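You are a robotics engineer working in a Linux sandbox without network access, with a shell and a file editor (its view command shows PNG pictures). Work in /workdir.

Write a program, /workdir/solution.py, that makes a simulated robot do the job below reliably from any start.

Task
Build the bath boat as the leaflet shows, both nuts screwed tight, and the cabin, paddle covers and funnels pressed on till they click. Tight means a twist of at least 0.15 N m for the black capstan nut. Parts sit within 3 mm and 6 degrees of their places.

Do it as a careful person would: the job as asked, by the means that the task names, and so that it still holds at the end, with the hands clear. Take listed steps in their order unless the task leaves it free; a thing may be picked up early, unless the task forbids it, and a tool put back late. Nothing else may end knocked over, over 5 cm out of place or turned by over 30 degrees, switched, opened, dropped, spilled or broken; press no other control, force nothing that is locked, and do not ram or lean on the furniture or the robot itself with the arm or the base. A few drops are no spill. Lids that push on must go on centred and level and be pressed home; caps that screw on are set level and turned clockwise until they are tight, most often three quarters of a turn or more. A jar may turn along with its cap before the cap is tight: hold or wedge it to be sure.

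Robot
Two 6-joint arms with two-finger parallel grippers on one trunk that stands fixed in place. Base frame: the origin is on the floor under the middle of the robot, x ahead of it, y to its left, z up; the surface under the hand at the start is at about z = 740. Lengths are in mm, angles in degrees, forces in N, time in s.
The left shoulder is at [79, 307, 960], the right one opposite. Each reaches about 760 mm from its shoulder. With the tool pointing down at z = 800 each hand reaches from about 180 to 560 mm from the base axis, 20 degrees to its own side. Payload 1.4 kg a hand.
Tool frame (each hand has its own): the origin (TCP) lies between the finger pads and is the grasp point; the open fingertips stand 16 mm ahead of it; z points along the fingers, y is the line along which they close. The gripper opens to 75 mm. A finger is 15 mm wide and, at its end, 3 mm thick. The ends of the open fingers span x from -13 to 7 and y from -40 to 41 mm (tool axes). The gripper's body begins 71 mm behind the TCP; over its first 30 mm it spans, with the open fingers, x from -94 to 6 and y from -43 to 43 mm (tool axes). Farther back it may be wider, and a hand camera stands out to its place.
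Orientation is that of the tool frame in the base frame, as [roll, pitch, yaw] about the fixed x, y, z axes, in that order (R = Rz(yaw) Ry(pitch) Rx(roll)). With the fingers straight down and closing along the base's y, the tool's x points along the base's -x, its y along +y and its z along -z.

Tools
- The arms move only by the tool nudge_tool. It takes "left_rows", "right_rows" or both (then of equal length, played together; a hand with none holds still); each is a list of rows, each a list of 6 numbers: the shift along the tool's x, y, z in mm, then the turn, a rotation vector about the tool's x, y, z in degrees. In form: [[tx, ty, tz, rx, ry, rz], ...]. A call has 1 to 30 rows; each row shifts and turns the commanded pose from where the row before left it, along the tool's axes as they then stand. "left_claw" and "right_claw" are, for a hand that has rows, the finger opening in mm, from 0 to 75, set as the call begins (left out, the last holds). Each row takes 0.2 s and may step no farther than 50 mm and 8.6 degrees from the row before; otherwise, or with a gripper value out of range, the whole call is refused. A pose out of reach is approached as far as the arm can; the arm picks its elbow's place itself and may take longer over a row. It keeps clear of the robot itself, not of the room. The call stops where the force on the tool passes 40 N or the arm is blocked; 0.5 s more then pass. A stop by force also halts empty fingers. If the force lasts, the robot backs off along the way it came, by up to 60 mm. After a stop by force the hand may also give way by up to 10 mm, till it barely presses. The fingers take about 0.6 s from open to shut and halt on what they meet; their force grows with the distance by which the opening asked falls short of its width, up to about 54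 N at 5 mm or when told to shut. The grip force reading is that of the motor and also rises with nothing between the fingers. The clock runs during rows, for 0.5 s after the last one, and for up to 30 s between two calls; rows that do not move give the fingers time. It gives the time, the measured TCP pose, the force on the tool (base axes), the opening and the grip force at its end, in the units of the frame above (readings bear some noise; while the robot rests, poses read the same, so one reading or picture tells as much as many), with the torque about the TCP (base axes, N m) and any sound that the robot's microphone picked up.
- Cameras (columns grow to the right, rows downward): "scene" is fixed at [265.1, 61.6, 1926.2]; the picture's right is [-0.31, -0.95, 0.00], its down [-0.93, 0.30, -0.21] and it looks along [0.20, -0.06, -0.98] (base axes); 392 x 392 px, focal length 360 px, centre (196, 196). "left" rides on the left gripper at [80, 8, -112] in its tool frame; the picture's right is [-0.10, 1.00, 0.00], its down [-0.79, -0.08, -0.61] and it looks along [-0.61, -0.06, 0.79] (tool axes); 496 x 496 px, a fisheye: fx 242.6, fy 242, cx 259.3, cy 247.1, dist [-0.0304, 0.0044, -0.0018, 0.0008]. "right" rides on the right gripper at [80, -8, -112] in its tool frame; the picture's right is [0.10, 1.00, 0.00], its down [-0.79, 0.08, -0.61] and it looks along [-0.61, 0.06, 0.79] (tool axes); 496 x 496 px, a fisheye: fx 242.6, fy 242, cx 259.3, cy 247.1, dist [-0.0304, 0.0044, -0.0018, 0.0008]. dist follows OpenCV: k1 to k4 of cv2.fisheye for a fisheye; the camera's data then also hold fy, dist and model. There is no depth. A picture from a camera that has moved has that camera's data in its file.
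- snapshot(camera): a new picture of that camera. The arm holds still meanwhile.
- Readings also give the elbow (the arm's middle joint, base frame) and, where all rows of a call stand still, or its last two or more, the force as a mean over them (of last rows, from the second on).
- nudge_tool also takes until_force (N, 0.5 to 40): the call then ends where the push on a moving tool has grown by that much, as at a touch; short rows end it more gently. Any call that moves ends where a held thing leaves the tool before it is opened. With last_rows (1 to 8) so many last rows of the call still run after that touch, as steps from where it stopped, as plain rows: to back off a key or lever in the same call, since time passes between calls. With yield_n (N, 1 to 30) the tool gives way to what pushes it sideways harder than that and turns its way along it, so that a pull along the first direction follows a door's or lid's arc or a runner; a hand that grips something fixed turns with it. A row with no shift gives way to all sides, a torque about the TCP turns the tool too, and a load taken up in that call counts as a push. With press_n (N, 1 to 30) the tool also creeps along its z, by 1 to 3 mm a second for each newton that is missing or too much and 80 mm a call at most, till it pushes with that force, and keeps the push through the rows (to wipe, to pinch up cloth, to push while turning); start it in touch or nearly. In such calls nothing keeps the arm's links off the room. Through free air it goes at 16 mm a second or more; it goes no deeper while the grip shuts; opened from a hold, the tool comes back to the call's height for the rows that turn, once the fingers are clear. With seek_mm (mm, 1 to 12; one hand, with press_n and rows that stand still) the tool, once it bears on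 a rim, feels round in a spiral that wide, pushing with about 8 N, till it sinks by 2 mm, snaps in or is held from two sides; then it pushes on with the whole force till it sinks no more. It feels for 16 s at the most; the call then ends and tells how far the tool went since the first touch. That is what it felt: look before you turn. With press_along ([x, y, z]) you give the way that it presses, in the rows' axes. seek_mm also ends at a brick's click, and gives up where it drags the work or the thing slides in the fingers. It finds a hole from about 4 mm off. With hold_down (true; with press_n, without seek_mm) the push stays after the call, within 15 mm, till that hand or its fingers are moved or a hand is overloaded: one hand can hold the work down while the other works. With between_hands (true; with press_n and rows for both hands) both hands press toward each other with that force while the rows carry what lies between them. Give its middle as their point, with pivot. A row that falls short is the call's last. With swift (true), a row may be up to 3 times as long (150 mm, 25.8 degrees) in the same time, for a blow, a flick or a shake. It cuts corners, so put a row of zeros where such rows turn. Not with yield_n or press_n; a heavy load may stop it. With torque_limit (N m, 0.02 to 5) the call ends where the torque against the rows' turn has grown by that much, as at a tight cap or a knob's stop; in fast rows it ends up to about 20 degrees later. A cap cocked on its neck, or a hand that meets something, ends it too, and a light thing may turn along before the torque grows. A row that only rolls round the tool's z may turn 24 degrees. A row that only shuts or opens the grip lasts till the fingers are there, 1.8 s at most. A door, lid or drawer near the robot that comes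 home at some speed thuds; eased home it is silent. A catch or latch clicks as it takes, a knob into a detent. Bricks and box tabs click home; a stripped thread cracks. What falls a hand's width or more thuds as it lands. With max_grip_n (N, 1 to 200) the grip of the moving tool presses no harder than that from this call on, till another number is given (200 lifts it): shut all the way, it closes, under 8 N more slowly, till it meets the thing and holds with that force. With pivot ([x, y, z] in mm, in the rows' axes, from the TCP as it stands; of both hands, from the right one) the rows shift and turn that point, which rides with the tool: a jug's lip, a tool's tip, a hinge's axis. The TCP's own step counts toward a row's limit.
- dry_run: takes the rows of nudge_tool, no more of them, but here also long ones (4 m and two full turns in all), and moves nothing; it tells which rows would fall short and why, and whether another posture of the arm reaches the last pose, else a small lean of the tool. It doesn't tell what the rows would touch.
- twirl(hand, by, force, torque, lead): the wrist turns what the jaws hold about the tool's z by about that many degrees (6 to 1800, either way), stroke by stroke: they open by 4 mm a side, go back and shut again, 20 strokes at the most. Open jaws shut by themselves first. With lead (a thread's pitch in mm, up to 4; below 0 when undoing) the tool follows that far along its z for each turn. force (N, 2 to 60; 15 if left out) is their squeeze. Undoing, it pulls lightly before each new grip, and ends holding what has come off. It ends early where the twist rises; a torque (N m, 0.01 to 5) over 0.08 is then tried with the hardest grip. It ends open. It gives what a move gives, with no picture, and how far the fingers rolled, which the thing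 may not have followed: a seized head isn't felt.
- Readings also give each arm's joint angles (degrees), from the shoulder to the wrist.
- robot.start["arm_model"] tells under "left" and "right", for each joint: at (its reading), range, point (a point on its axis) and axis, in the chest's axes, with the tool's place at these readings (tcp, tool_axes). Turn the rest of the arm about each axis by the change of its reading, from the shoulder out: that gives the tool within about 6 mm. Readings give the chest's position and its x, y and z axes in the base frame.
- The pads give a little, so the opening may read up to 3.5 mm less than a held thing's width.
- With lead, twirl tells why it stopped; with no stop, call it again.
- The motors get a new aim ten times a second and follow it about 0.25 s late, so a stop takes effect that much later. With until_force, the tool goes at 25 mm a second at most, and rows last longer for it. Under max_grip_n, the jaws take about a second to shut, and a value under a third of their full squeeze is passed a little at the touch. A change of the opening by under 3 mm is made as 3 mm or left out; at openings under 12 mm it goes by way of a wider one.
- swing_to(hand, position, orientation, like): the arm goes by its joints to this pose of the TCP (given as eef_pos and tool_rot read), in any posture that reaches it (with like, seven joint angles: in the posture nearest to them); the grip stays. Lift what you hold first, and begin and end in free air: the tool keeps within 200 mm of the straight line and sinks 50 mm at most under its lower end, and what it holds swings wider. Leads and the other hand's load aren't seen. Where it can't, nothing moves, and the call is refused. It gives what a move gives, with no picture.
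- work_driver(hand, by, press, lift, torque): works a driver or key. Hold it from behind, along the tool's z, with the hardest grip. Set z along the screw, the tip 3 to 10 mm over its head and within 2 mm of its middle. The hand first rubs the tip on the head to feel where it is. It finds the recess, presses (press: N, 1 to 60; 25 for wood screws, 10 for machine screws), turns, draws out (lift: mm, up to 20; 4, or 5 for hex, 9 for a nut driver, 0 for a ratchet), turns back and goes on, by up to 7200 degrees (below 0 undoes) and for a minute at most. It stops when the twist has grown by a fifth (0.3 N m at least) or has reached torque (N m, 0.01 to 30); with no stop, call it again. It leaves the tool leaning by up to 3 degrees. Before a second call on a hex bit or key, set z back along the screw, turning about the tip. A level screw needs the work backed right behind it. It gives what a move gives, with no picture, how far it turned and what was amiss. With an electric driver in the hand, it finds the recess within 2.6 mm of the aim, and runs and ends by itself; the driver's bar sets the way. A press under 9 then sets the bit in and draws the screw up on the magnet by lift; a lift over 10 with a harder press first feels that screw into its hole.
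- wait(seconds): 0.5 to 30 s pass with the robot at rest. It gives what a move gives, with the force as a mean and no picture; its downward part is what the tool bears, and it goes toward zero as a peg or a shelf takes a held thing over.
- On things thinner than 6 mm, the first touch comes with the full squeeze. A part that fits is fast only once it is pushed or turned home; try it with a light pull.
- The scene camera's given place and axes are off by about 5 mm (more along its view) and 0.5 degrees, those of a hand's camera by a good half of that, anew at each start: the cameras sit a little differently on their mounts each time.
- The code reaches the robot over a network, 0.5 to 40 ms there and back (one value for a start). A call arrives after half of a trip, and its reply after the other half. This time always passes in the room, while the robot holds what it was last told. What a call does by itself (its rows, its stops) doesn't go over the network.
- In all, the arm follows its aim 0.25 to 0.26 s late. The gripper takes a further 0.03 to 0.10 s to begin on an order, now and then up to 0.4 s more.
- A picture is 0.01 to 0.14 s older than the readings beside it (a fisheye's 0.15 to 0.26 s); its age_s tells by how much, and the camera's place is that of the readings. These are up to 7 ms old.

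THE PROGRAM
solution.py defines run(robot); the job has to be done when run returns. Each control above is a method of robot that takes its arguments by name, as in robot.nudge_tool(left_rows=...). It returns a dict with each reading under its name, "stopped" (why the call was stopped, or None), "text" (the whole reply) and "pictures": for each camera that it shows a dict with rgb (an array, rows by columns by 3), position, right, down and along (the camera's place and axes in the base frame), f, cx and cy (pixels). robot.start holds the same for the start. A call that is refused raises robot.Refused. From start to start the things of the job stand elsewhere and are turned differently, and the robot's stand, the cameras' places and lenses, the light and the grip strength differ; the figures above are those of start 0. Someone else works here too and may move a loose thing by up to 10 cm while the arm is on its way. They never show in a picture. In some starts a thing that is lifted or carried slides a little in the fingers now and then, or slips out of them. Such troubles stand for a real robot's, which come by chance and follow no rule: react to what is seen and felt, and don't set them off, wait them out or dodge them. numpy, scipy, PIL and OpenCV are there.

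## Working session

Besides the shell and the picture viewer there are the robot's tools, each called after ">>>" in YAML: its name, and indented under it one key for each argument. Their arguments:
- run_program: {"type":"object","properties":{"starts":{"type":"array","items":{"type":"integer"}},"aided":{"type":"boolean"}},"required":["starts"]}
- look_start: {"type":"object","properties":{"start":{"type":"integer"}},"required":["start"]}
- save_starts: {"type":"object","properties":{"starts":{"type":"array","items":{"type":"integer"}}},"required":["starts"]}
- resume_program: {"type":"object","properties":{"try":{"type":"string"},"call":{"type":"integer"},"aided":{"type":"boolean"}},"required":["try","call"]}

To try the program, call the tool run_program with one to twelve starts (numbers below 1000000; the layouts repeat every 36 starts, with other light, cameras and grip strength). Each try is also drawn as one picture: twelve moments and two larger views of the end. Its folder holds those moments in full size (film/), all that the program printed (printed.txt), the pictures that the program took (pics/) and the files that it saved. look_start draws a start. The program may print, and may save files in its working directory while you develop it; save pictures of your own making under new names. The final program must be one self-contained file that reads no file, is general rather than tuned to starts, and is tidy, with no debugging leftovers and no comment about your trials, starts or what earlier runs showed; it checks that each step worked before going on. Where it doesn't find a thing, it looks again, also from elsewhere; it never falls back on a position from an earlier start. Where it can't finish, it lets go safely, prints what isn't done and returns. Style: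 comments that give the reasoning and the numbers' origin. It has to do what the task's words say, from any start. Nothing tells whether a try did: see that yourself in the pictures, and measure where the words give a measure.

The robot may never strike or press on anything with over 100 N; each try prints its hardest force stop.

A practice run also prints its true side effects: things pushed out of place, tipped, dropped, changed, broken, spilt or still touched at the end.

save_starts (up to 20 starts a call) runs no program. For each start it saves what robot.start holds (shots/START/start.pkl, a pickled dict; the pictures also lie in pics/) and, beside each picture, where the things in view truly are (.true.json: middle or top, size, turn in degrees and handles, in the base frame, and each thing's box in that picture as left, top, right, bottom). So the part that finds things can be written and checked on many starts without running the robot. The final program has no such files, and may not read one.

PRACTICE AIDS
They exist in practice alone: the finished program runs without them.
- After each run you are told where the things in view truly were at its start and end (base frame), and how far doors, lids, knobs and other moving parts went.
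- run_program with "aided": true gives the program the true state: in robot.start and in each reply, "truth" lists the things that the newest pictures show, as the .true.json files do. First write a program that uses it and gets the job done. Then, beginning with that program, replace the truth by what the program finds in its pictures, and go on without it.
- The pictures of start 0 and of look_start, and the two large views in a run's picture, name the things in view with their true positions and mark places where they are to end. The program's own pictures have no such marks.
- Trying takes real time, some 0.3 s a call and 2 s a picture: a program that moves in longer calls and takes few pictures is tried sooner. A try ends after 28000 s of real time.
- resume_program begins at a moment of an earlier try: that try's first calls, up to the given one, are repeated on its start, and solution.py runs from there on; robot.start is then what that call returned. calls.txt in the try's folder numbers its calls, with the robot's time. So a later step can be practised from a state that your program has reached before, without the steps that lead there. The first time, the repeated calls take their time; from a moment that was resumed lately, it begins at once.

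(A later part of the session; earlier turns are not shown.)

```bash
cd /workdir && ls && wc -l src/*.py dev/*.py && cat src/a_geometry.py
```

```text
dev
pics
runs
shots
solution.py
src
start0
tmp
   267 src/a_geometry.py
   153 src/b_parts.py
   257 src/c_vision.py
   207 src/d_arm.py
   149 src/e_world.py
   127 src/f_search.py
    42 src/g_motion.py
    64 src/h_job.py
    11 dev/an1.py
    35 dev/armfit.py
    38 dev/boot.py
     9 dev/build.py
    23 dev/cal1.py
    13 dev/cal2.py
    13 dev/cal3.py
    35 dev/cal4.py
    12 dev/cal5.py
     9 dev/cal6.py
     8 dev/cal7.py
     9 dev/cal8.py
    45 dev/harness.py
    45 dev/kin.py
    17 dev/lay.py
    24 dev/lens.py
   160 dev/lib.py
    16 dev/m2.py
    34 dev/m3.py
    47 dev/measure.py
    71 dev/shapes_param.py
     8 dev/show.py
     7 dev/t_a.py
    26 dev/t_b.py
    31 dev/t_c.py
    14 dev/t_d.py
    17 dev/t_e.py
    21 dev/t_f.py
    15 dev/t_find.py
    23 dev/t_g.py
    11 dev/t_h.py
    12 dev/t_i.py
    12 dev/t_j.py
    11 dev/t_k.py
     8 dev/t_l.py
    14 dev/t_m.py
    15 dev/t_mount.py
    24 dev/t_obs.py
    10 dev/t_show.py
    21 dev/t_world.py
     7 dev/tail_survey.py
    22 dev/tools.py
    26 dev/vis.py
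  2295 total
import cv2
import numpy as np
from scipy.linalg import eigh
from scipy.spatial.transform import Rotation

# ------------------------------------------------------------------ geometry
# Poses are 4 x 4 matrices in mm. A twist is (shift in mm, rotation vector in degrees).

RAD = np.pi / 180
UP = np.array([0.0, 0.0, 1.0])


def unit(v):
    v = np.asarray(v, float)
    return v / (np.linalg.norm(v, axis=-1, keepdims=True) + 1e-12)


def rot(vector):
    return cv2.Rodrigues(np.asarray(vector, float) * RAD)[0]


def about(axis, angle):
    """Rotation matrices about axis 0, 1 or 2 for any array of angles."""
    R = np.zeros(np.shape(angle) + (3, 3))
    i, j = (axis + 1) % 3, (axis + 2) % 3
    R[..., axis, axis] = 1
    R[..., i, i] = R[..., j, j] = np.cos(np.multiply(angle, RAD))
    R[..., j, i] = np.sin(np.multiply(angle, RAD))
    R[..., i, j] = -R[..., j, i]
    return R


def rotvec(R):
    return Rotation.from_matrix(R[:3, :3]).as_rotvec(degrees=True)


def frame(R=None, p=(0, 0, 0)):
    R = np.eye(3) if R is None else R[..., :3, :3]
    T = np.zeros(np.broadcast_shapes(R.shape[:-2], np.shape(p)[:-1]) + (4, 4))
    T[..., :3, :3], T[..., :3, 3], T[..., 3, 3] = R, p, 1
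    return T


def shift(x=0.0, y=0.0, z=0.0):
    return frame(None, (x, y, z))


def turn(x=0.0, y=0.0, z=0.0):
    return frame(rot((x, y, z)))


def inv(T):
    return frame(T[:3, :3].T, -T[:3, :3].T @ T[:3, 3])


def apply(T, points):
    """Points moved by a pose, or by each of a stack of poses."""
    return np.asarray(points, float) @ np.swapaxes(T[..., :3, :3], -1, -2) + (T[:3, 3] if T.ndim == 2 else T[:, None, :3, 3])


def twisted(T, twist):
    """T, shifted and turned about its own origin along the outer frame's axes."""
    return frame(rot(twist[3:]) @ T[:3, :3], T[:3, 3] + twist[:3])


def twist_to(A, B):
    return np.r_[B[:3, 3] - A[:3, 3], rotvec(B[:3, :3] @ A[:3, :3].T)]


def lever(offset):
    """Maps a body's twist about one point to its twist about the point that lies offset from it."""
    G = np.eye(6)
    G[:3, 3:] = np.cross(np.eye(3), offset).T * RAD
    return G


def both(R):
    """Turns both halves of a twist into other axes."""
    return np.kron(np.eye(2), R[:3, :3])


def raised(T, height):
    return shift(z=height) @ T


def heading(v):
    return np.degrees(np.arctan2(v[1], v[0]))


def wrap(angle):
    return (angle + 180) % 360 - 180


def angle_between(a, b):
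    return np.degrees(np.arccos(np.clip(unit(a) @ unit(b), -1, 1)))


def cross(a, b):
    return np.stack([a[..., 1] * b[..., 2] - a[..., 2] * b[..., 1], a[..., 2] * b[..., 0] - a[..., 0] * b[..., 2],
                     a[..., 0] * b[..., 1] - a[..., 1] * b[..., 0]], -1)


# -------------------------------------------------------------------- shapes

(TABLE, BLUE, BROWN, ORANGE, YELLOW, TEAL, GREEN, RED, PURPLE, WHITE, CREAM, STEEL, BLACK, WOOD, PANE,
 STRIPED, HAND, GLARE, SHADED) = range(19)
PALE = (WHITE, CREAM, STEEL)
UNKNOWN = -1


class Shape:
    """A union of convex solids. A hole cuts the solids that were added before it.

    Besides the solids (for ray casting) it holds points along its sharp edges and
    along the axes of its round parts, from which the outline in a picture follows.
    """

    def __init__(self, spacing=1.0):
        self.spacing = spacing
        self.solids, self.edges, self.tubes, self.corners = [], [], [], []

    def _along(self, a, b):
        n = max(1, int(round(np.linalg.norm(b - a) / self.spacing)))
        return np.c_[a + np.outer((np.arange(n) + 0.5) / n, b - a), np.tile(unit(b - a), (n, 1))]

    def loft(self, low, high, colour, T=np.eye(4)):
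        """The convex solid between two polygons with matching corners."""
        low, high = apply(T, low), apply(T, high)
        middle = np.r_[low, high].mean(0)
        n = len(low)
        faces = [low[:3], high[:3]] + [(low[i - 1], low[i], (high[i - 1] + high[i]) / 2) for i in range(n)]
        planes = []
        for a, b, c in faces:
            normal = unit(np.cross(b - a, c - a))
            normal = normal * np.sign(normal @ (a - middle))
            planes.append(np.r_[normal, normal @ a])
        self.solids.append((np.array(planes), None, colour))
        for i in range(n):
            self.edges += [self._along(low[i - 1], low[i]), self._along(high[i - 1], high[i]),
                           self._along(low[i], high[i])]
        if colour is not None:
            self.corners += [low, high]
        return self

    def prism(self, outline, z0, z1, colour, T=np.eye(4)):
        return self.loft([(x, y, z0) for x, y in outline], [(x, y, z1) for x, y in outline], colour, T)

    def box(self, x0, x1, y0, y1, z0, z1, colour, T=np.eye(4)):
        return self.prism([(x0, y0), (x1, y0), (x1, y1), (x0, y1)], z0, z1, colour, T)

    def cylinder(self, x, y, radius, z0, z1, colour, T=np.eye(4), outlined=True):
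        a, b = apply(T, [(x, y, z0), (x, y, z1)])
        axis = unit(b - a)
        self.solids.append((np.array([np.r_[axis, axis @ b], np.r_[-axis, -axis @ a]]), np.r_[a, axis, radius], colour))
        n = max(12, int(round(2 * np.pi * radius / self.spacing)))
        phi = (np.arange(n) + 0.5) * 2 * np.pi / n
        out = np.c_[np.cos(phi), np.sin(phi), 0 * phi] @ T[:3, :3].T
        if outlined:
            self.edges += [np.c_[end + radius * out, np.cross(axis, out)] for end in (a, b)]
        if colour is not None:
            self.corners += [end + radius * out[::max(1, n // 12)] for end in (a, b)]
            if outlined:
                line = self._along(a, b)
                self.tubes.append(np.c_[line, np.full(len(line), radius)])
        return self

    def torus(self, radius, thickness, z, colour):
        for angle in range(0, 360, 20):
            self.cylinder(radius, 0, thickness - 0.15, -2.6, 2.6, colour, shift(z=z) @ turn(z=angle) @ turn(x=90), False)
        phi = np.linspace(0, 2 * np.pi, 90, endpoint=False)
        self.tubes.append(np.c_[radius * np.cos(phi), radius * np.sin(phi), 0 * phi + z,
                                -np.sin(phi), np.cos(phi), 0 * phi, 0 * phi + thickness])
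        return self

    def finish(self, prune=True):
        self.planes = np.vstack([s[0] for s in self.solids])
        self.first = np.cumsum([0] + [len(s[0]) for s in self.solids[:-1]])
        self.round = [i for i, s in enumerate(self.solids) if s[1] is not None]
        self.axes = np.array([self.solids[i][1] for i in self.round]).reshape(-1, 7)
        self.colours = np.array([UNKNOWN if s[2] is None else s[2] for s in self.solids])
        self.holes = np.flatnonzero(self.colours == UNKNOWN)
        self.corners = np.vstack(self.corners)
        self.low, self.high = self.corners.min(0), self.corners.max(0)
        self.middle = (self.low + self.high) / 2
        self.radius = np.linalg.norm(self.corners - self.middle, axis=1).max()
        self.tubes = np.vstack(self.tubes) if self.tubes else np.zeros((0, 7))
        self.edges = np.vstack(self.edges) if self.edges else np.zeros((0, 6))
        # Probe round each edge: it is real unless the material there is absent, solid or flat.
        tangent = self.edges[:, 3:]
        u = unit(cross(tangent, np.array([[0.31, 0.53, 0.79]])))
        v = cross(tangent, u)
        ring = np.array([self.material(self.edges[:, :3] + 0.2 * (np.cos(a) * u + np.sin(a) * v))
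                         for a in np.arange(16) * np.pi / 8])
        filled = (ring != UNKNOWN).sum(0)
        painted = (np.where(ring == UNKNOWN, 99, ring).min(0) != ring.max(0)) & (filled > 0)
        real = (filled > 0) & (filled < 16) & ((filled != 8) | painted)
        self.concave = (filled > 8) & ~painted
        if prune:
            self.edges, self.concave = self.edges[real], self.concave[real]
        self.real = real
        return self

    def material(self, points):
        """The colour at each point, UNKNOWN outside."""
        inside = np.maximum.reduceat(points @ self.planes[:, :3].T - self.planes[:, 3], self.first, axis=1) < 0
        for i, (*a, radius) in zip(self.round, self.axes):
            inside[:, i] &= np.linalg.norm(cross(points - a[:3], np.array([a[3:]])), axis=1) < radius
        last = inside.shape[1] - 1 - np.argmax(inside[:, ::-1], axis=1)
        return np.where(inside.any(1), self.colours[last], UNKNOWN)

    def cast(self, origin, rays, up):
        """Distance to the first surface along each unit ray, and the colour there."""
        slope = rays @ self.planes[:, :3].T
        slope[np.abs(slope) < 1e-9] = 1e-9
        t = (self.planes[:, 3] - self.planes[:, :3] @ origin) / slope
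        near = np.maximum.reduceat(np.where(slope < 0, t, 0), self.first, axis=1)
        far = np.minimum.reduceat(np.where(slope > 0, t, np.inf), self.first, axis=1)
        if self.round:
            axis = self.axes[:, 3:6]
            offset = origin - self.axes[:, :3]
            offset = offset - axis * (offset * axis).sum(1, keepdims=True)
            a, b = 1 - (rays @ axis.T) ** 2 + 1e-9, rays @ offset.T
            disc = b * b - a * ((offset ** 2).sum(1) - self.axes[:, 6] ** 2)
            root = np.sqrt(np.maximum(disc, 0))
            near[:, self.round] = np.maximum(near[:, self.round], (-b - root) / a)
            far[:, self.round] = np.where(disc > 0, np.minimum(far[:, self.round], (-b + root) / a), -1)
        hit = near.copy()
        for h in list(self.holes) * (2 if len(self.holes) > 1 else 1):
            part = hit[:, :h]
            np.copyto(part, far[:, h:h + 1], where=(part >= near[:, h:h + 1] - 1e-6) & (part < far[:, h:h + 1]))
        hit[hit >= far] = np.inf
        hit[:, self.holes] = np.inf
        which = hit.argmin(1)
        distance = hit[np.arange(len(rays)), which]
        # Pale paint shows only where it faces up; elsewhere it takes its colour from the table.
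        # Any face seen at under 11 degrees mirrors its surroundings instead of showing its own colour.
        face, colour = t == distance[:, None], self.colours[which]
        lit = (face & (np.sign(slope) * (self.planes[:, :3] @ up) < -0.5)).any(1)
        colour = np.where(np.isin(colour, PALE) & ~lit, SHADED, colour)
        colour = np.where((face & (np.abs(slope) < 0.19)).any(1), GLARE, colour)
        return distance, np.where(np.isfinite(distance), colour, UNKNOWN)

    def outline(self, eye, stride=1):
        """Candidate edge points and tangents as seen from eye: sharp edges and the limbs of round parts."""
        centre, tangent, radius = self.tubes[::stride, :3], self.tubes[::stride, 3:6], self.tubes[::stride, 6:]
        to_eye = eye - centre
        to_eye = to_eye - tangent * (to_eye * tangent).sum(1, keepdims=True)
        lean = np.minimum(radius / (np.linalg.norm(to_eye, axis=1, keepdims=True) + 1e-9), 1)
        to_eye = unit(to_eye)
        side = cross(tangent, to_eye) * np.sqrt(1 - lean ** 2)
        limbs = [centre + radius * (lean * to_eye + sign * side) for sign in (1, -1)]
        return (np.vstack([self.edges[::stride, :3]] + limbs), np.vstack([self.edges[::stride, 3:], tangent, tangent]),
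                np.r_[self.concave[::stride], np.zeros(2 * len(centre), bool)])


def cast_scene(bodies, rays, up=UP):
    """Ray casting from the camera's origin into bodies, a list of (shape, pose in the camera's frame)."""
    distance, colour, owner = np.full(len(rays), np.inf), np.full(len(rays), UNKNOWN), np.full(len(rays), -1)
    for k, (shape, T) in enumerate(bodies):
        middle = apply(T, shape.middle)
        close = np.flatnonzero(middle @ middle - np.maximum(rays @ middle, 0) ** 2 < (shape.radius + 1) ** 2)
        if len(close):
            d, c = shape.cast(-T[:3, :3].T @ T[:3, 3], rays[close] @ T[:3, :3], up @ T[:3, :3])
            nearer = d < distance[close]
            i = close[nearer]
            distance[i], colour[i], owner[i] = d[nearer], c[nearer], k
    return distance, colour, owner
```

```bash
cd /workdir && cat src/b_parts.py
```

```text
from a_geometry import *

# --------------------------------------------------------------------- parts
# All dimensions were measured in close-up pictures. Each part has its origin in the middle of
# its underside (the wheels: on their axle), with x towards the bow and z up as in the finished boat.

PLAN = [(-150, 37), (85, 37), (115, 28), (137.4, 13.8), (150, 0), (137.4, -13.8), (115, -28), (85, -37), (-150, -37)]
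INSIDE = [(-146, 33), (84.4, 33), (113.3, 24.3), (134.8, 10.7), (144.6, 0), (134.8, -10.7), (113.3, -24.3), (84.4, -33),
          (-146, -33)]
RIM, DECK, CABIN, ROOF = 38.4, 4.5, 35.0, 4.6   # heights
POSTS, PEGS = (-86.0, 74.0), (-31.0, -3.0)      # x of the hull's threaded posts and of the cabin's pegs


# A finger's sections: z, x of its back and of its front, thickness.
FINGER = ((16, -5.9, 6.3, 2.7), (-11, -25.9, 6.6, 7.3), (-45.8, -46, 6.7, 21.5), (-57, -65, 9.5, 22.4))


def hull_shape():
    s = Shape(1.5).prism(PLAN, 0, RIM, BLUE).box(-184, -150, -6.7, 6.7, 26, RIM, BLUE).prism(INSIDE, 3.2, RIM, None)
    s.box(-178, -154, -2.5, 2.5, 26, RIM, None).box(-14, -6, 33, 37, 26.2, RIM, None).box(-14, -6, -37, -33, 26.2, RIM, None)
    s.box(2.7, 60, -12.7, 12.7, 3.2, 8.6, BLUE).box(5.5, 57.2, -9.9, 9.9, 3.2, 8.6, None)
    for x in POSTS:
        s.cylinder(x, 0, 6.8, 3.2, 37.8, BLUE).cylinder(x, 0, 3.6, 37.8, 59.2, BLUE)
    return s.finish()


def deck_shape():
    s = Shape(1.5).prism(PLAN, 0, DECK, BROWN).box(-47, 37, -15, 15, DECK, 17, BROWN).cylinder(-127, 0, 5.2, DECK, 19.3, BROWN)
    s.cylinder(112, 0, 7.3, DECK, 18.5, BROWN).cylinder(112, 0, 4.1, DECK, 18.5, None)
    for x, y, post in ((-25.2, 29.3, POSTS[0]), (4.8, 29.3, POSTS[1])):
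        s.cylinder(x, y, 2.6, DECK, 13.1, BROWN).cylinder(x, -y, 2.6, DECK, 13.1, BROWN).cylinder(post, 0, 4.3, 0, DECK, None)
    return s.finish()


def rudder_shape():
    return Shape().box(-11.4, 11.4, -1.5, 1.5, 0, 35.3, YELLOW).box(-13.5, 13.5, -6.5, 6.5, 35.3, 47, YELLOW).finish()


def wheels_shape():
    s = Shape().cylinder(0, 0, 3, -39, 39, ORANGE, turn(x=90)).cylinder(0, 0, 6.4, -14.2, 14.2, ORANGE, turn(x=90))
    for side in (90, -90):   # the paddles may stand at any angle, so the space they sweep has no set colour
        s.cylinder(0, 0, 23.5, 42.3, 54, GLARE, turn(x=side), False).cylinder(0, 0, 24, 39, 42.3, ORANGE, turn(x=side))
    return s.finish()


def bar_shape():
    return Shape().box(-25, 25, -8.8, 8.8, 0, 19.6, STEEL).finish()


def nut_shape():
    return Shape().cylinder(0, 0, 13, 0, 19, BLACK).cylinder(0, 0, 4.3, 0, 19, None).finish()


def cabin_shape():
    s = Shape().box(-47, 47, -19.5, 19.5, 0, CABIN, WHITE).box(-44, 44, -16.5, 16.5, 0, CABIN - 3, None)
    for x in PEGS:
        s.cylinder(x, 0, 3.7, CABIN, 53, WHITE)
    for x in range(-34, 35, 17):
        for side in (90, -90):
            s.cylinder(0, 0, 3.7, 19.5, 19.8, PANE, shift(x, 0, 23.1) @ turn(x=side))
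    return s.finish()


def cover_shape(colour):
    arch = [(-31, 0), (-25.6, 10.9), (-12.1, 17.9), (12.1, 17.9), (25.6, 10.9), (31, 0)]
    return Shape().box(-28, 28, 3.2, 18.3, 0, 16.4, colour).prism(arch, 18.25, -3.2, colour, turn(x=90)).finish()


def roof_shape():
    s = Shape().box(-53, 53, -24, 24, 0, ROOF, TEAL).box(21.6, 41.6, -10.2, 10.2, ROOF, 15.4, TEAL)
    for x in PEGS:
        s.cylinder(x, 0, 4.3, 0, ROOF, None)
    return s.finish()


def funnel_shape():
    return Shape().cylinder(0, 0, 10.6, 0, 32.4, YELLOW).cylinder(0, 0, 10.6, 32.4, 42, BLACK).cylinder(0, 0, 4.6, 0, 20, None).finish()


def wheelhouse_shape():
    s = Shape().box(-14, 14, -14, 14, 0, 25.5, CREAM).box(-15.5, 15.5, -15.5, 15.5, 25.5, 28, CREAM)
    for angle in range(0, 360, 90):
        s.box(14, 14.3, -9, 9, 12.2, 21.1, PANE, turn(z=angle))
    return s.finish()


def ring_shape():
    return Shape().torus(12.4, 5.1, 5.1, STRIPED).finish()


def mast_shape():
    s = Shape().cylinder(0, 0, 3.6, 0, 72, WHITE).cylinder(0, 0, 8, 45.7, 57, PURPLE)
    return s.cylinder(0, 0, 4.5, 72, 79, YELLOW, outlined=False).finish()


def hand_shapes(opening):
    """The fingers, and the gripper's body as far as it hides things from the camera."""
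    fingers = Shape(1.5)
    for side in (1, -1):
        rings = [[(x, side * (opening / 2 + y), z) for x, y in ((back, 0), (front, 0), (front, thick), (back, thick))]
                 for z, back, front, thick in FINGER]
        for low, high in zip(rings, rings[1:]):
            fingers.loft(low, high, HAND)
    return fingers.finish()


HAND_BODY = Shape(20).box(-94, 9, -62, 62, -240, -54, HAND).finish()


def resting(shape, R):
    """The pose in which a shape, turned by R, lies on the plane z = 0 with its middle over the origin."""
    middle = apply(R, shape.middle)
    return shift(-middle[0], -middle[1], -apply(R, shape.corners)[:, 2].min()) @ R


class Thing:
    """A body with a pose: in the base frame, or in the tool's frame while an arm holds it.

    colours: those that give it away in a picture. rests: the ways it can lie.
    folds: how often it looks the same in a turn about its own z (0: round).
    """

    def __init__(self, name, shape, colours=(), rests=(turn(),), folds=1, height=0.0):
        self.name, self.shape, self.colours, self.folds = name, shape, colours, folds
        self.rests = [raised(resting(shape, R), height) for R in rests]
        side = np.sort(shape.high - shape.low)
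        self.least = 0.04 * side[1] * side[2] if name in ('mast', 'life ring') else 0.15 * side[0] * side[2]
        self.T, self.holder, self.states = None, None, None

    def pose(self):
        return self.holder.pose() @ self.T if self.holder else self.T


def kit():
    nut, funnel = nut_shape(), funnel_shape()
    on_side = (turn(x=90), turn(x=-90))
    return [
        Thing('hull', hull_shape(), [BLUE]),
        Thing('deck', deck_shape(), [BROWN]),
        Thing('wheels', wheels_shape(), [ORANGE], folds=2, height=10),
        Thing('rudder', rudder_shape(), [YELLOW], [turn(x=82)], 2),
        Thing('ballast bar', bar_shape(), [STEEL], folds=2),
        Thing('first nut', nut, [BLACK], folds=0),
        Thing('second nut', nut, [BLACK], folds=0),
        Thing('cabin', cabin_shape(), [WHITE], (turn(),) + on_side),
        Thing('green cover', cover_shape(GREEN), [GREEN]),
        Thing('red cover', cover_shape(RED), [RED]),
        Thing('roof', roof_shape(), [TEAL]),
        Thing('first funnel', funnel, [YELLOW], (turn(), turn(x=90)), 0),
        Thing('second funnel', funnel, [YELLOW], (turn(), turn(x=90)), 0),
        Thing('wheelhouse', wheelhouse_shape(), [CREAM], folds=4),
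        Thing('life ring', ring_shape(), [RED], folds=0),
        Thing('mast', mast_shape(), [PURPLE], folds=0, height=8)]
```

```bash
cd /workdir && cat src/c_vision.py
```

```text
from a_geometry import *

# -------------------------------------------------------------------- vision

TABLE_Z = 740.0
TABLE_RGB = np.array([170.0, 150.0, 123.0])   # pictures are scaled so that the table has this colour

# Chroma is red - green and blue - green, both over the brightness. Sheen and shade move a paint along
# a line in it. Per colour: that line's two ends, the spread about it, and the range of brightness (table: 1).
PAINT = {
    TABLE: ((0.11, -0.15), (0.25, -0.31), 0.025, (0.45, 1.08)), BLUE: ((-0.08, 0.2), (-0.55, 0.85), 0.09, (0.1, 1.1)),
    BROWN: ((0.46, -0.37), (0.7, -0.5), 0.05, (0.15, 1.1)), ORANGE: ((0.7, -0.52), (1.1, -0.7), 0.07, (0.25, 1.2)),
    YELLOW: ((0.22, -0.62), (0.42, -0.95), 0.1, (0.3, 1.5)), TEAL: ((-0.35, -0.18), (-0.9, -0.18), 0.07, (0.15, 1.1)),
    GREEN: ((-0.22, -0.42), (-0.72, -0.8), 0.09, (0.15, 1.3)), RED: ((0.7, -0.17), (1.45, -0.15), 0.08, (0.15, 1.2)),
    PURPLE: ((0.3, 0.25), (0.65, 0.95), 0.12, (0.15, 1.1)), WHITE: ((0.03, -0.08), (0.1, -0.13), 0.035, (1.12, 4)),
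    CREAM: ((0.03, -0.12), (0.17, -0.3), 0.035, (1.2, 4)), STEEL: ((-0.02, -0.03), (0.08, -0.1), 0.025, (0.85, 4)),
    BLACK: ((0.05, -0.06), (0.2, -0.24), 0.04, (0.0, 0.43)), WOOD: ((0.33, -0.33), (0.48, -0.42), 0.04, (0.25, 1.2)),
    PANE: ((-0.05, -0.02), (-0.4, 0.25), 0.06, (0.1, 0.75)), HAND: ((0.07, -0.08), (0.23, -0.26), 0.04, (0.0, 0.48)),
    SHADED: ((0.02, -0.06), (0.25, -0.31), 0.04, (0.35, 4)),
}
NEUTRAL = PALE + (BLACK, HAND, STRIPED, SHADED)
TONE = np.zeros(SHADED + 2)   # 1: brighter than whatever borders on it, -1: darker
TONE[list(PALE)], TONE[[BLACK, HAND, PANE]] = 1, -1


def chroma(rgb):
    light = rgb.mean(-1) + 3
    return (rgb[..., 0] - rgb[..., 1]) / light, (rgb[..., 2] - rgb[..., 1]) / light, light / TABLE_RGB.mean()


def likeness(features, colour):
    """0 to 1: how well pixels match a colour."""
    if colour == GLARE:
        return np.full(features[0].shape, 0.8)
    if colour == STRIPED:
        return np.maximum(likeness(features, RED), likeness((*features[:2], features[2] + 0.5), WHITE))
    u, v, light = features
    if colour == BLACK:   # it may gleam, and is a plain grey then
        light = np.where(u - v < 0.2, np.minimum(light, np.maximum(0.3, light - 0.55)), light)
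    (u0, v0), (u1, v1), spread, (darkest, brightest) = PAINT[colour]
    u, v, du, dv = u - u0, v - v0, u1 - u0, v1 - v0
    along = np.clip((u * du + v * dv) / (du * du + dv * dv), 0, 1)
    off = ((u - along * du) ** 2 + (v - along * dv) ** 2) / (spread + 0.006 / light) ** 2   # dark pixels are grainier
    off = off + (np.maximum(np.maximum(darkest - light, light - brightest), 0) / 0.06) ** 2
    return 1 / (1 + off * off / 8)


class Picture:
    """One picture with its lens. self.T is the camera's pose (x right, y down, z ahead)."""

    def __init__(self, data, usual=TABLE_RGB):
        self.focal = np.array([data['f'], data['fy']], float)
        self.centre = np.array([data['cx'], data['cy']], float)
        self.dist = np.array(data['dist'], float)
        axes = Rotation.from_matrix(np.c_[data['right'], data['down'], data['along']]).as_matrix()
        self.T = frame(axes, data['position'])
        self.raw = np.asarray(data['rgb'])
        self.size = self.raw.shape[0]
        self.table = self.table_colour(usual)
        self.rgb = self.raw.astype(np.float32) * (TABLE_RGB / self.table).astype(np.float32)
        self.rgb /= self.lighting()[..., None]
        self.maps = {}

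    def table_colour(self, usual):
        """The median colour where the middle of the table is in view: it undoes colour cast and exposure."""
        pixels = np.stack(np.meshgrid(*[np.arange(0, self.size, 5)] * 2), -1).reshape(-1, 2)
        x, y, _ = self.on_plane(pixels, TABLE_Z).T
        rgb = self.raw[pixels[:, 1], pixels[:, 0]].astype(float)
        u, v, light = chroma(rgb)
        table = (np.abs(x - 460) < 170) & (np.abs(y) < 450) & (np.hypot(u - 0.15, v + 0.2) < 0.15) & (light > 0.5)
        return np.median(rgb[table], axis=0) if table.sum() > 150 else usual

    def lighting(self):
        """How bright the table is round each pixel: this takes out the arm's soft shadow."""
        u, v, light = chroma(cv2.resize(self.rgb, None, fx=0.25, fy=0.25, interpolation=cv2.INTER_AREA))
        weight, local = likeness((u, v, np.minimum(light, 1)), TABLE), 1.0
        for above in (1.5, 1.15, 1.12, 1.12):
            w = (weight * (light < above * local) * (light > 0.72 * local)).astype(np.float32)
            local = (cv2.GaussianBlur(w * light, (0, 0), 6) + 0.02) / (cv2.GaussianBlur(w, (0, 0), 6) + 0.02)
        return cv2.resize(local.astype(np.float32), (self.size, self.size))

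    def on_plane(self, pixels, z):
        """Where the rays through these pixels meet a level plane; far off if they don't."""
        rays = self.rays(pixels) @ self.T[:3, :3].T
        return self.T[:3, 3] + rays * ((z - self.T[2, 3]) / np.minimum(rays[..., 2:], -0.02))

    def project(self, X):
        """Pixels of points given in the camera's frame."""
        r = np.hypot(X[..., 0], X[..., 1]) + 1e-9
        theta = np.arctan2(r, X[..., 2])
        t2, k = np.minimum(theta * theta, 2), self.dist
        return self.centre + self.focal * X[..., :2] * (theta * (1 + t2 * (k[0] + t2 * (k[1] + t2 * (k[2] + t2 * k[3])))) / r)[..., None]

    def rays(self, pixels):
        xy = (np.asarray(pixels, float) - self.centre) / self.focal
        bent = np.linalg.norm(xy, axis=-1, keepdims=True) + 1e-9
        theta, k = bent, self.dist
        for _ in range(5):
            t2 = theta * theta
            theta = bent / (1 + t2 * (k[0] + t2 * (k[1] + t2 * (k[2] + t2 * k[3]))))
        return np.concatenate([xy * np.sin(theta) / bent, np.cos(theta)], -1)

    def shows(self, pixels, margin=5):
        inside = (pixels.min(-1) > margin) & (pixels.max(-1) < self.size - 1 - margin)
        return inside & (np.linalg.norm(pixels - self.centre, axis=-1) < 252 - margin)   # the fisheye's circle

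    def sample(self, pixels, image=None):
        flat = pixels.reshape(len(pixels), -1, 2).astype(np.float32)
        image = self.rgb if image is None else image
        values = cv2.remap(image, flat, None, cv2.INTER_LINEAR, borderMode=cv2.BORDER_REPLICATE)
        return values.reshape(pixels.shape[:-1] + image.shape[2:])

    def likeness(self, colour):
        if colour not in self.maps:
            if 'chroma' not in self.maps:
                self.maps['chroma'] = chroma(cv2.GaussianBlur(self.rgb, (0, 0), 0.7))
            self.maps[colour] = likeness(self.maps['chroma'], colour).astype(np.float32)
        return self.maps[colour]


class Edges:
    """The edge points of a shape that a picture should show, with the colours on both sides."""

    def __init__(self, picture, shape, T, others=(), spacing=1.5):
        scale = picture.focal[0] / max(np.linalg.norm(apply(T, shape.middle)), 90)
        stride = max(1, int(spacing / (scale * shape.spacing)))
        point, tangent, concave = shape.outline(-T[:3, :3].T @ T[:3, 3], stride)
        P = apply(T, point)
        keep = picture.shows(picture.project(P)) & (P[:, 2] > 5)
        bodies = [(shape, T)] + list(others)
        distance = np.linalg.norm(P, axis=1)
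        keep[keep] = cast_scene(bodies, unit(P[keep]))[0] > distance[keep] - 0.7
        point, tangent, concave, P, distance = point[keep], tangent[keep], concave[keep], P[keep], distance[keep]
        pixel = picture.project(P)
        along = picture.project(P + 0.1 * tangent @ T[:3, :3].T) - pixel
        length = np.linalg.norm(along, axis=1) * 10 * shape.spacing * stride
        normal = unit(along)[:, ::-1] * [1, -1]
        probes = picture.rays(np.vstack([pixel + s * normal for s in (-0.25, 0.25, -1.8, 1.8)]))
        depth, colour, owner = (x.reshape(4, -1) for x in cast_scene(bodies, probes, picture.T[2, :3]))
        # Drop points that something nearer borders on, those that aren't on this shape's skin,
        # and creases so close to a border that the picture can't show the two apart.
        keep = ~((owner > 0) & (depth < distance - 2)).any(0) & (owner[:2] == 0).any(0)
        keep &= (colour[0] != colour[1]) | ((colour[2] == colour[0]) & (colour[3] == colour[0]))
        keep &= (colour[0] == colour[1]) | (colour[2] != colour[3])
        solid = (colour != UNKNOWN) & (colour != GLARE)
        colour = colour[2:]
        keep &= solid[:2].any(0) & solid[2:].any(0)
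        self.point, self.tangent, self.colour = point[keep], tangent[keep], colour[:, keep]
        self.border = (self.colour[0] != self.colour[1]) & (self.colour != GLARE).all(0)
        # A shaded pale face against the table hardly shows, and its own shadow is easily taken for it.
        self.border &= ~((self.colour == SHADED).any(0) & (self.colour == UNKNOWN).any(0))
        self.hued = self.border & ~np.isin(self.colour, NEUTRAL + (UNKNOWN, PANE)).all(0)
        self.weight = (np.minimum(length, 6) * np.where(concave, 0.25, 1))[keep] * np.where(self.border, 1, 0.6)
        self.place(picture, T)

    def place(self, picture, T):
        P, tangent = apply(T, self.point), self.tangent @ T[:3, :3].T
        self.pixel = picture.project(P)
        self.normal = unit(picture.project(P + 0.1 * tangent) - self.pixel)[:, ::-1] * [1, -1]
        across = unit(cross(P, tangent))
        gain = 10 * ((picture.project(P + 0.1 * across) - self.pixel) * self.normal).sum(1, keepdims=True)
        self.jacobian = gain * np.c_[across, cross(P - T[:3, 3], across) * RAD]

    def search(self, picture, reach):
        """For each point, the offset (px) of the best edge along its normal and a 0 to 1 trust in it."""
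        step = 0.5 if reach < 5 else 1.0
        lag = int(round(2 / step))
        s = np.arange(-int(reach / step) - lag, int(reach / step) + lag + 1) * step
        line = self.pixel[:, None] + s[:, None] * self.normal[:, None]
        aside = 0.7 * self.normal[:, None, ::-1] * [1, -1]
        profile = (picture.sample(line + aside) + picture.sample(line - aside)) / 2
        features = chroma(profile)
        like = np.zeros((2,) + profile.shape[:2])
        for colour in set(self.colour.ravel()) - {UNKNOWN}:
            rows = (self.colour == colour).any(0)
            match = np.zeros(profile.shape[:2])
            match[rows] = likeness([f[rows] for f in features], SHADED if colour in PALE else colour)
            for side in (0, 1):
                like[side] += match * (self.colour[side] == colour)[:, None]
                free = (self.colour[side] == UNKNOWN) & (self.colour[1 - side] == colour)
                like[side][free] = 1 - (0.5 if colour in NEUTRAL else 0.85) * match[free]
        fits = (0.08 + like[0][:, :-2 * lag]) * (0.08 + like[1][:, 2 * lag:])
        tone = (TONE[self.colour[1]] - TONE[self.colour[0]])[:, None]
        fits *= np.where(tone * (features[2][:, 2 * lag:] - features[2][:, :-2 * lag]) < 0, 0.2, 1)
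        # Shadow and shading scale a colour. The direction in colour space that best tells the two sides
        # apart (Fisher's) therefore discounts both, and a shadow beside an edge doesn't shift it.
        before, after = profile[:, :-2 * lag], profile[:, 2 * lag:]
        direction = after - before
        spread_a, spread_b = 0.1 * before, 0.1 * after
        noise = 5.0 ** 2
        aa, bb, ab = noise + (spread_a ** 2).sum(-1), noise + (spread_b ** 2).sum(-1), (spread_a * spread_b).sum(-1)
        da, db, det = (direction * spread_a).sum(-1), (direction * spread_b).sum(-1), aa * bb - ab * ab
        direction = (direction - spread_a * ((bb * da - ab * db) / det)[..., None]
                     - spread_b * ((aa * db - ab * da) / det)[..., None]) / noise
        direction /= np.sqrt(np.maximum((direction * (after - before)).sum(-1), 1e-6))[..., None]
        half = max(1, lag // 2)
        slope = profile[:, 2 * half:] - profile[:, :-2 * half]
        n = fits.shape[1]
        left, mid, right = ((slope[:, lag - half + k:lag - half + k + n] * direction).sum(-1) for k in (-1, 0, 1))
        peak = (mid >= left) & (mid > right) & (mid > 0)
        strength = np.where(peak, mid * mid / (mid * mid + np.where(self.hued, 1.0, 0.2)[:, None]), 0) * fits
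        s = s[lag:-lag]
        best = np.argmax(strength * np.exp(-0.5 * (s / (0.7 * reach)) ** 2), axis=1)
        rows = np.arange(len(best))
        left, mid, right = left[rows, best], mid[rows, best], right[rows, best]
        fraction = np.clip(0.5 * (right - left) / np.maximum(2 * mid - left - right, 1e-6), -0.5, 0.5)
        return s[best] + step * fraction, np.minimum(strength[rows, best], 1)


class Fit:
    """A pose in the camera's frame and its information matrix.

    score is the share of the outline (length, in px) that matched; support is that share among
    the edges which fix the worst direction: long sides that match don't vouch for the ends.
    """

    def __init__(self, T, information=np.zeros((6, 6)), score=0.0, support=0.0, length=0.0):
        self.T, self.information, self.score, self.support, self.length = T, information, score, support, length


def fit_pose(picture, shape, T, prior, others=(), reaches=(6, 4, 2.5, 2), anchor=None, spacing=1.5):
    """Pull a shape's outline onto the picture's edges. prior is the information that ties it to anchor."""
    anchor = T if anchor is None else anchor
    edges = None
    for k, reach in enumerate(reaches):
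        if edges is None or k == len(reaches) - 1 or moved > 1.5:
            edges, moved = Edges(picture, shape, T, others, spacing if reach < 5 else max(spacing, 3)), 0
        else:
            edges.place(picture, T)
        if len(edges.point) < 8:
            return Fit(T)
        offset, trust = edges.search(picture, reach)
        if reach > 5:   # from afar only borders between colours can be told apart
            trust = trust * edges.border
        J, step = edges.jacobian, np.zeros(6)
        for width in np.geomspace(0.6 * reach, max(0.45, 0.18 * reach), 6):
            # Edge errors are about 0.4 px and alike over some 8 px of outline.
            weight = edges.weight * trust / (1 + ((offset - J @ step) / width) ** 2) ** 1.5 / (8 * 0.4 ** 2)
            information = (J.T * weight) @ J
            step = np.linalg.solve(information + prior + 1e-6 * np.eye(6),
                                   J.T @ (weight * offset) + prior @ twist_to(T, anchor))
        moved += np.abs(J @ step).max()
        T = twisted(T, step)
    good = trust * np.exp(-0.5 * ((offset - J @ step) / 0.7) ** 2)
    weight = edges.weight * np.where(edges.border, 1, 0.35)
    support = eigh((J.T * weight * good) @ J + 3 * prior, (J.T * weight) @ J + 3 * prior, eigvals_only=True)[0]
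    return Fit(T, information, weight @ good / weight.sum(), support, weight.sum())


def search_pose(picture, shape, T, covariance, others=()):
    """fit_pose, searching as widely as the covariance of the expected pose T calls for."""
    edges = Edges(picture, shape, T, others, 6)
    if len(edges.point) < 4:
        return Fit(T)
    reach = min(2.5 * np.sqrt(((edges.jacobian @ covariance) * edges.jacobian).sum(1).max()), 40)
    reaches = [r for r in (32, 20, 12, 7, 4.5) if r < 1.5 * reach] + [3, 2, 2]
    return fit_pose(picture, shape, T, np.linalg.inv(covariance), others, reaches)
```

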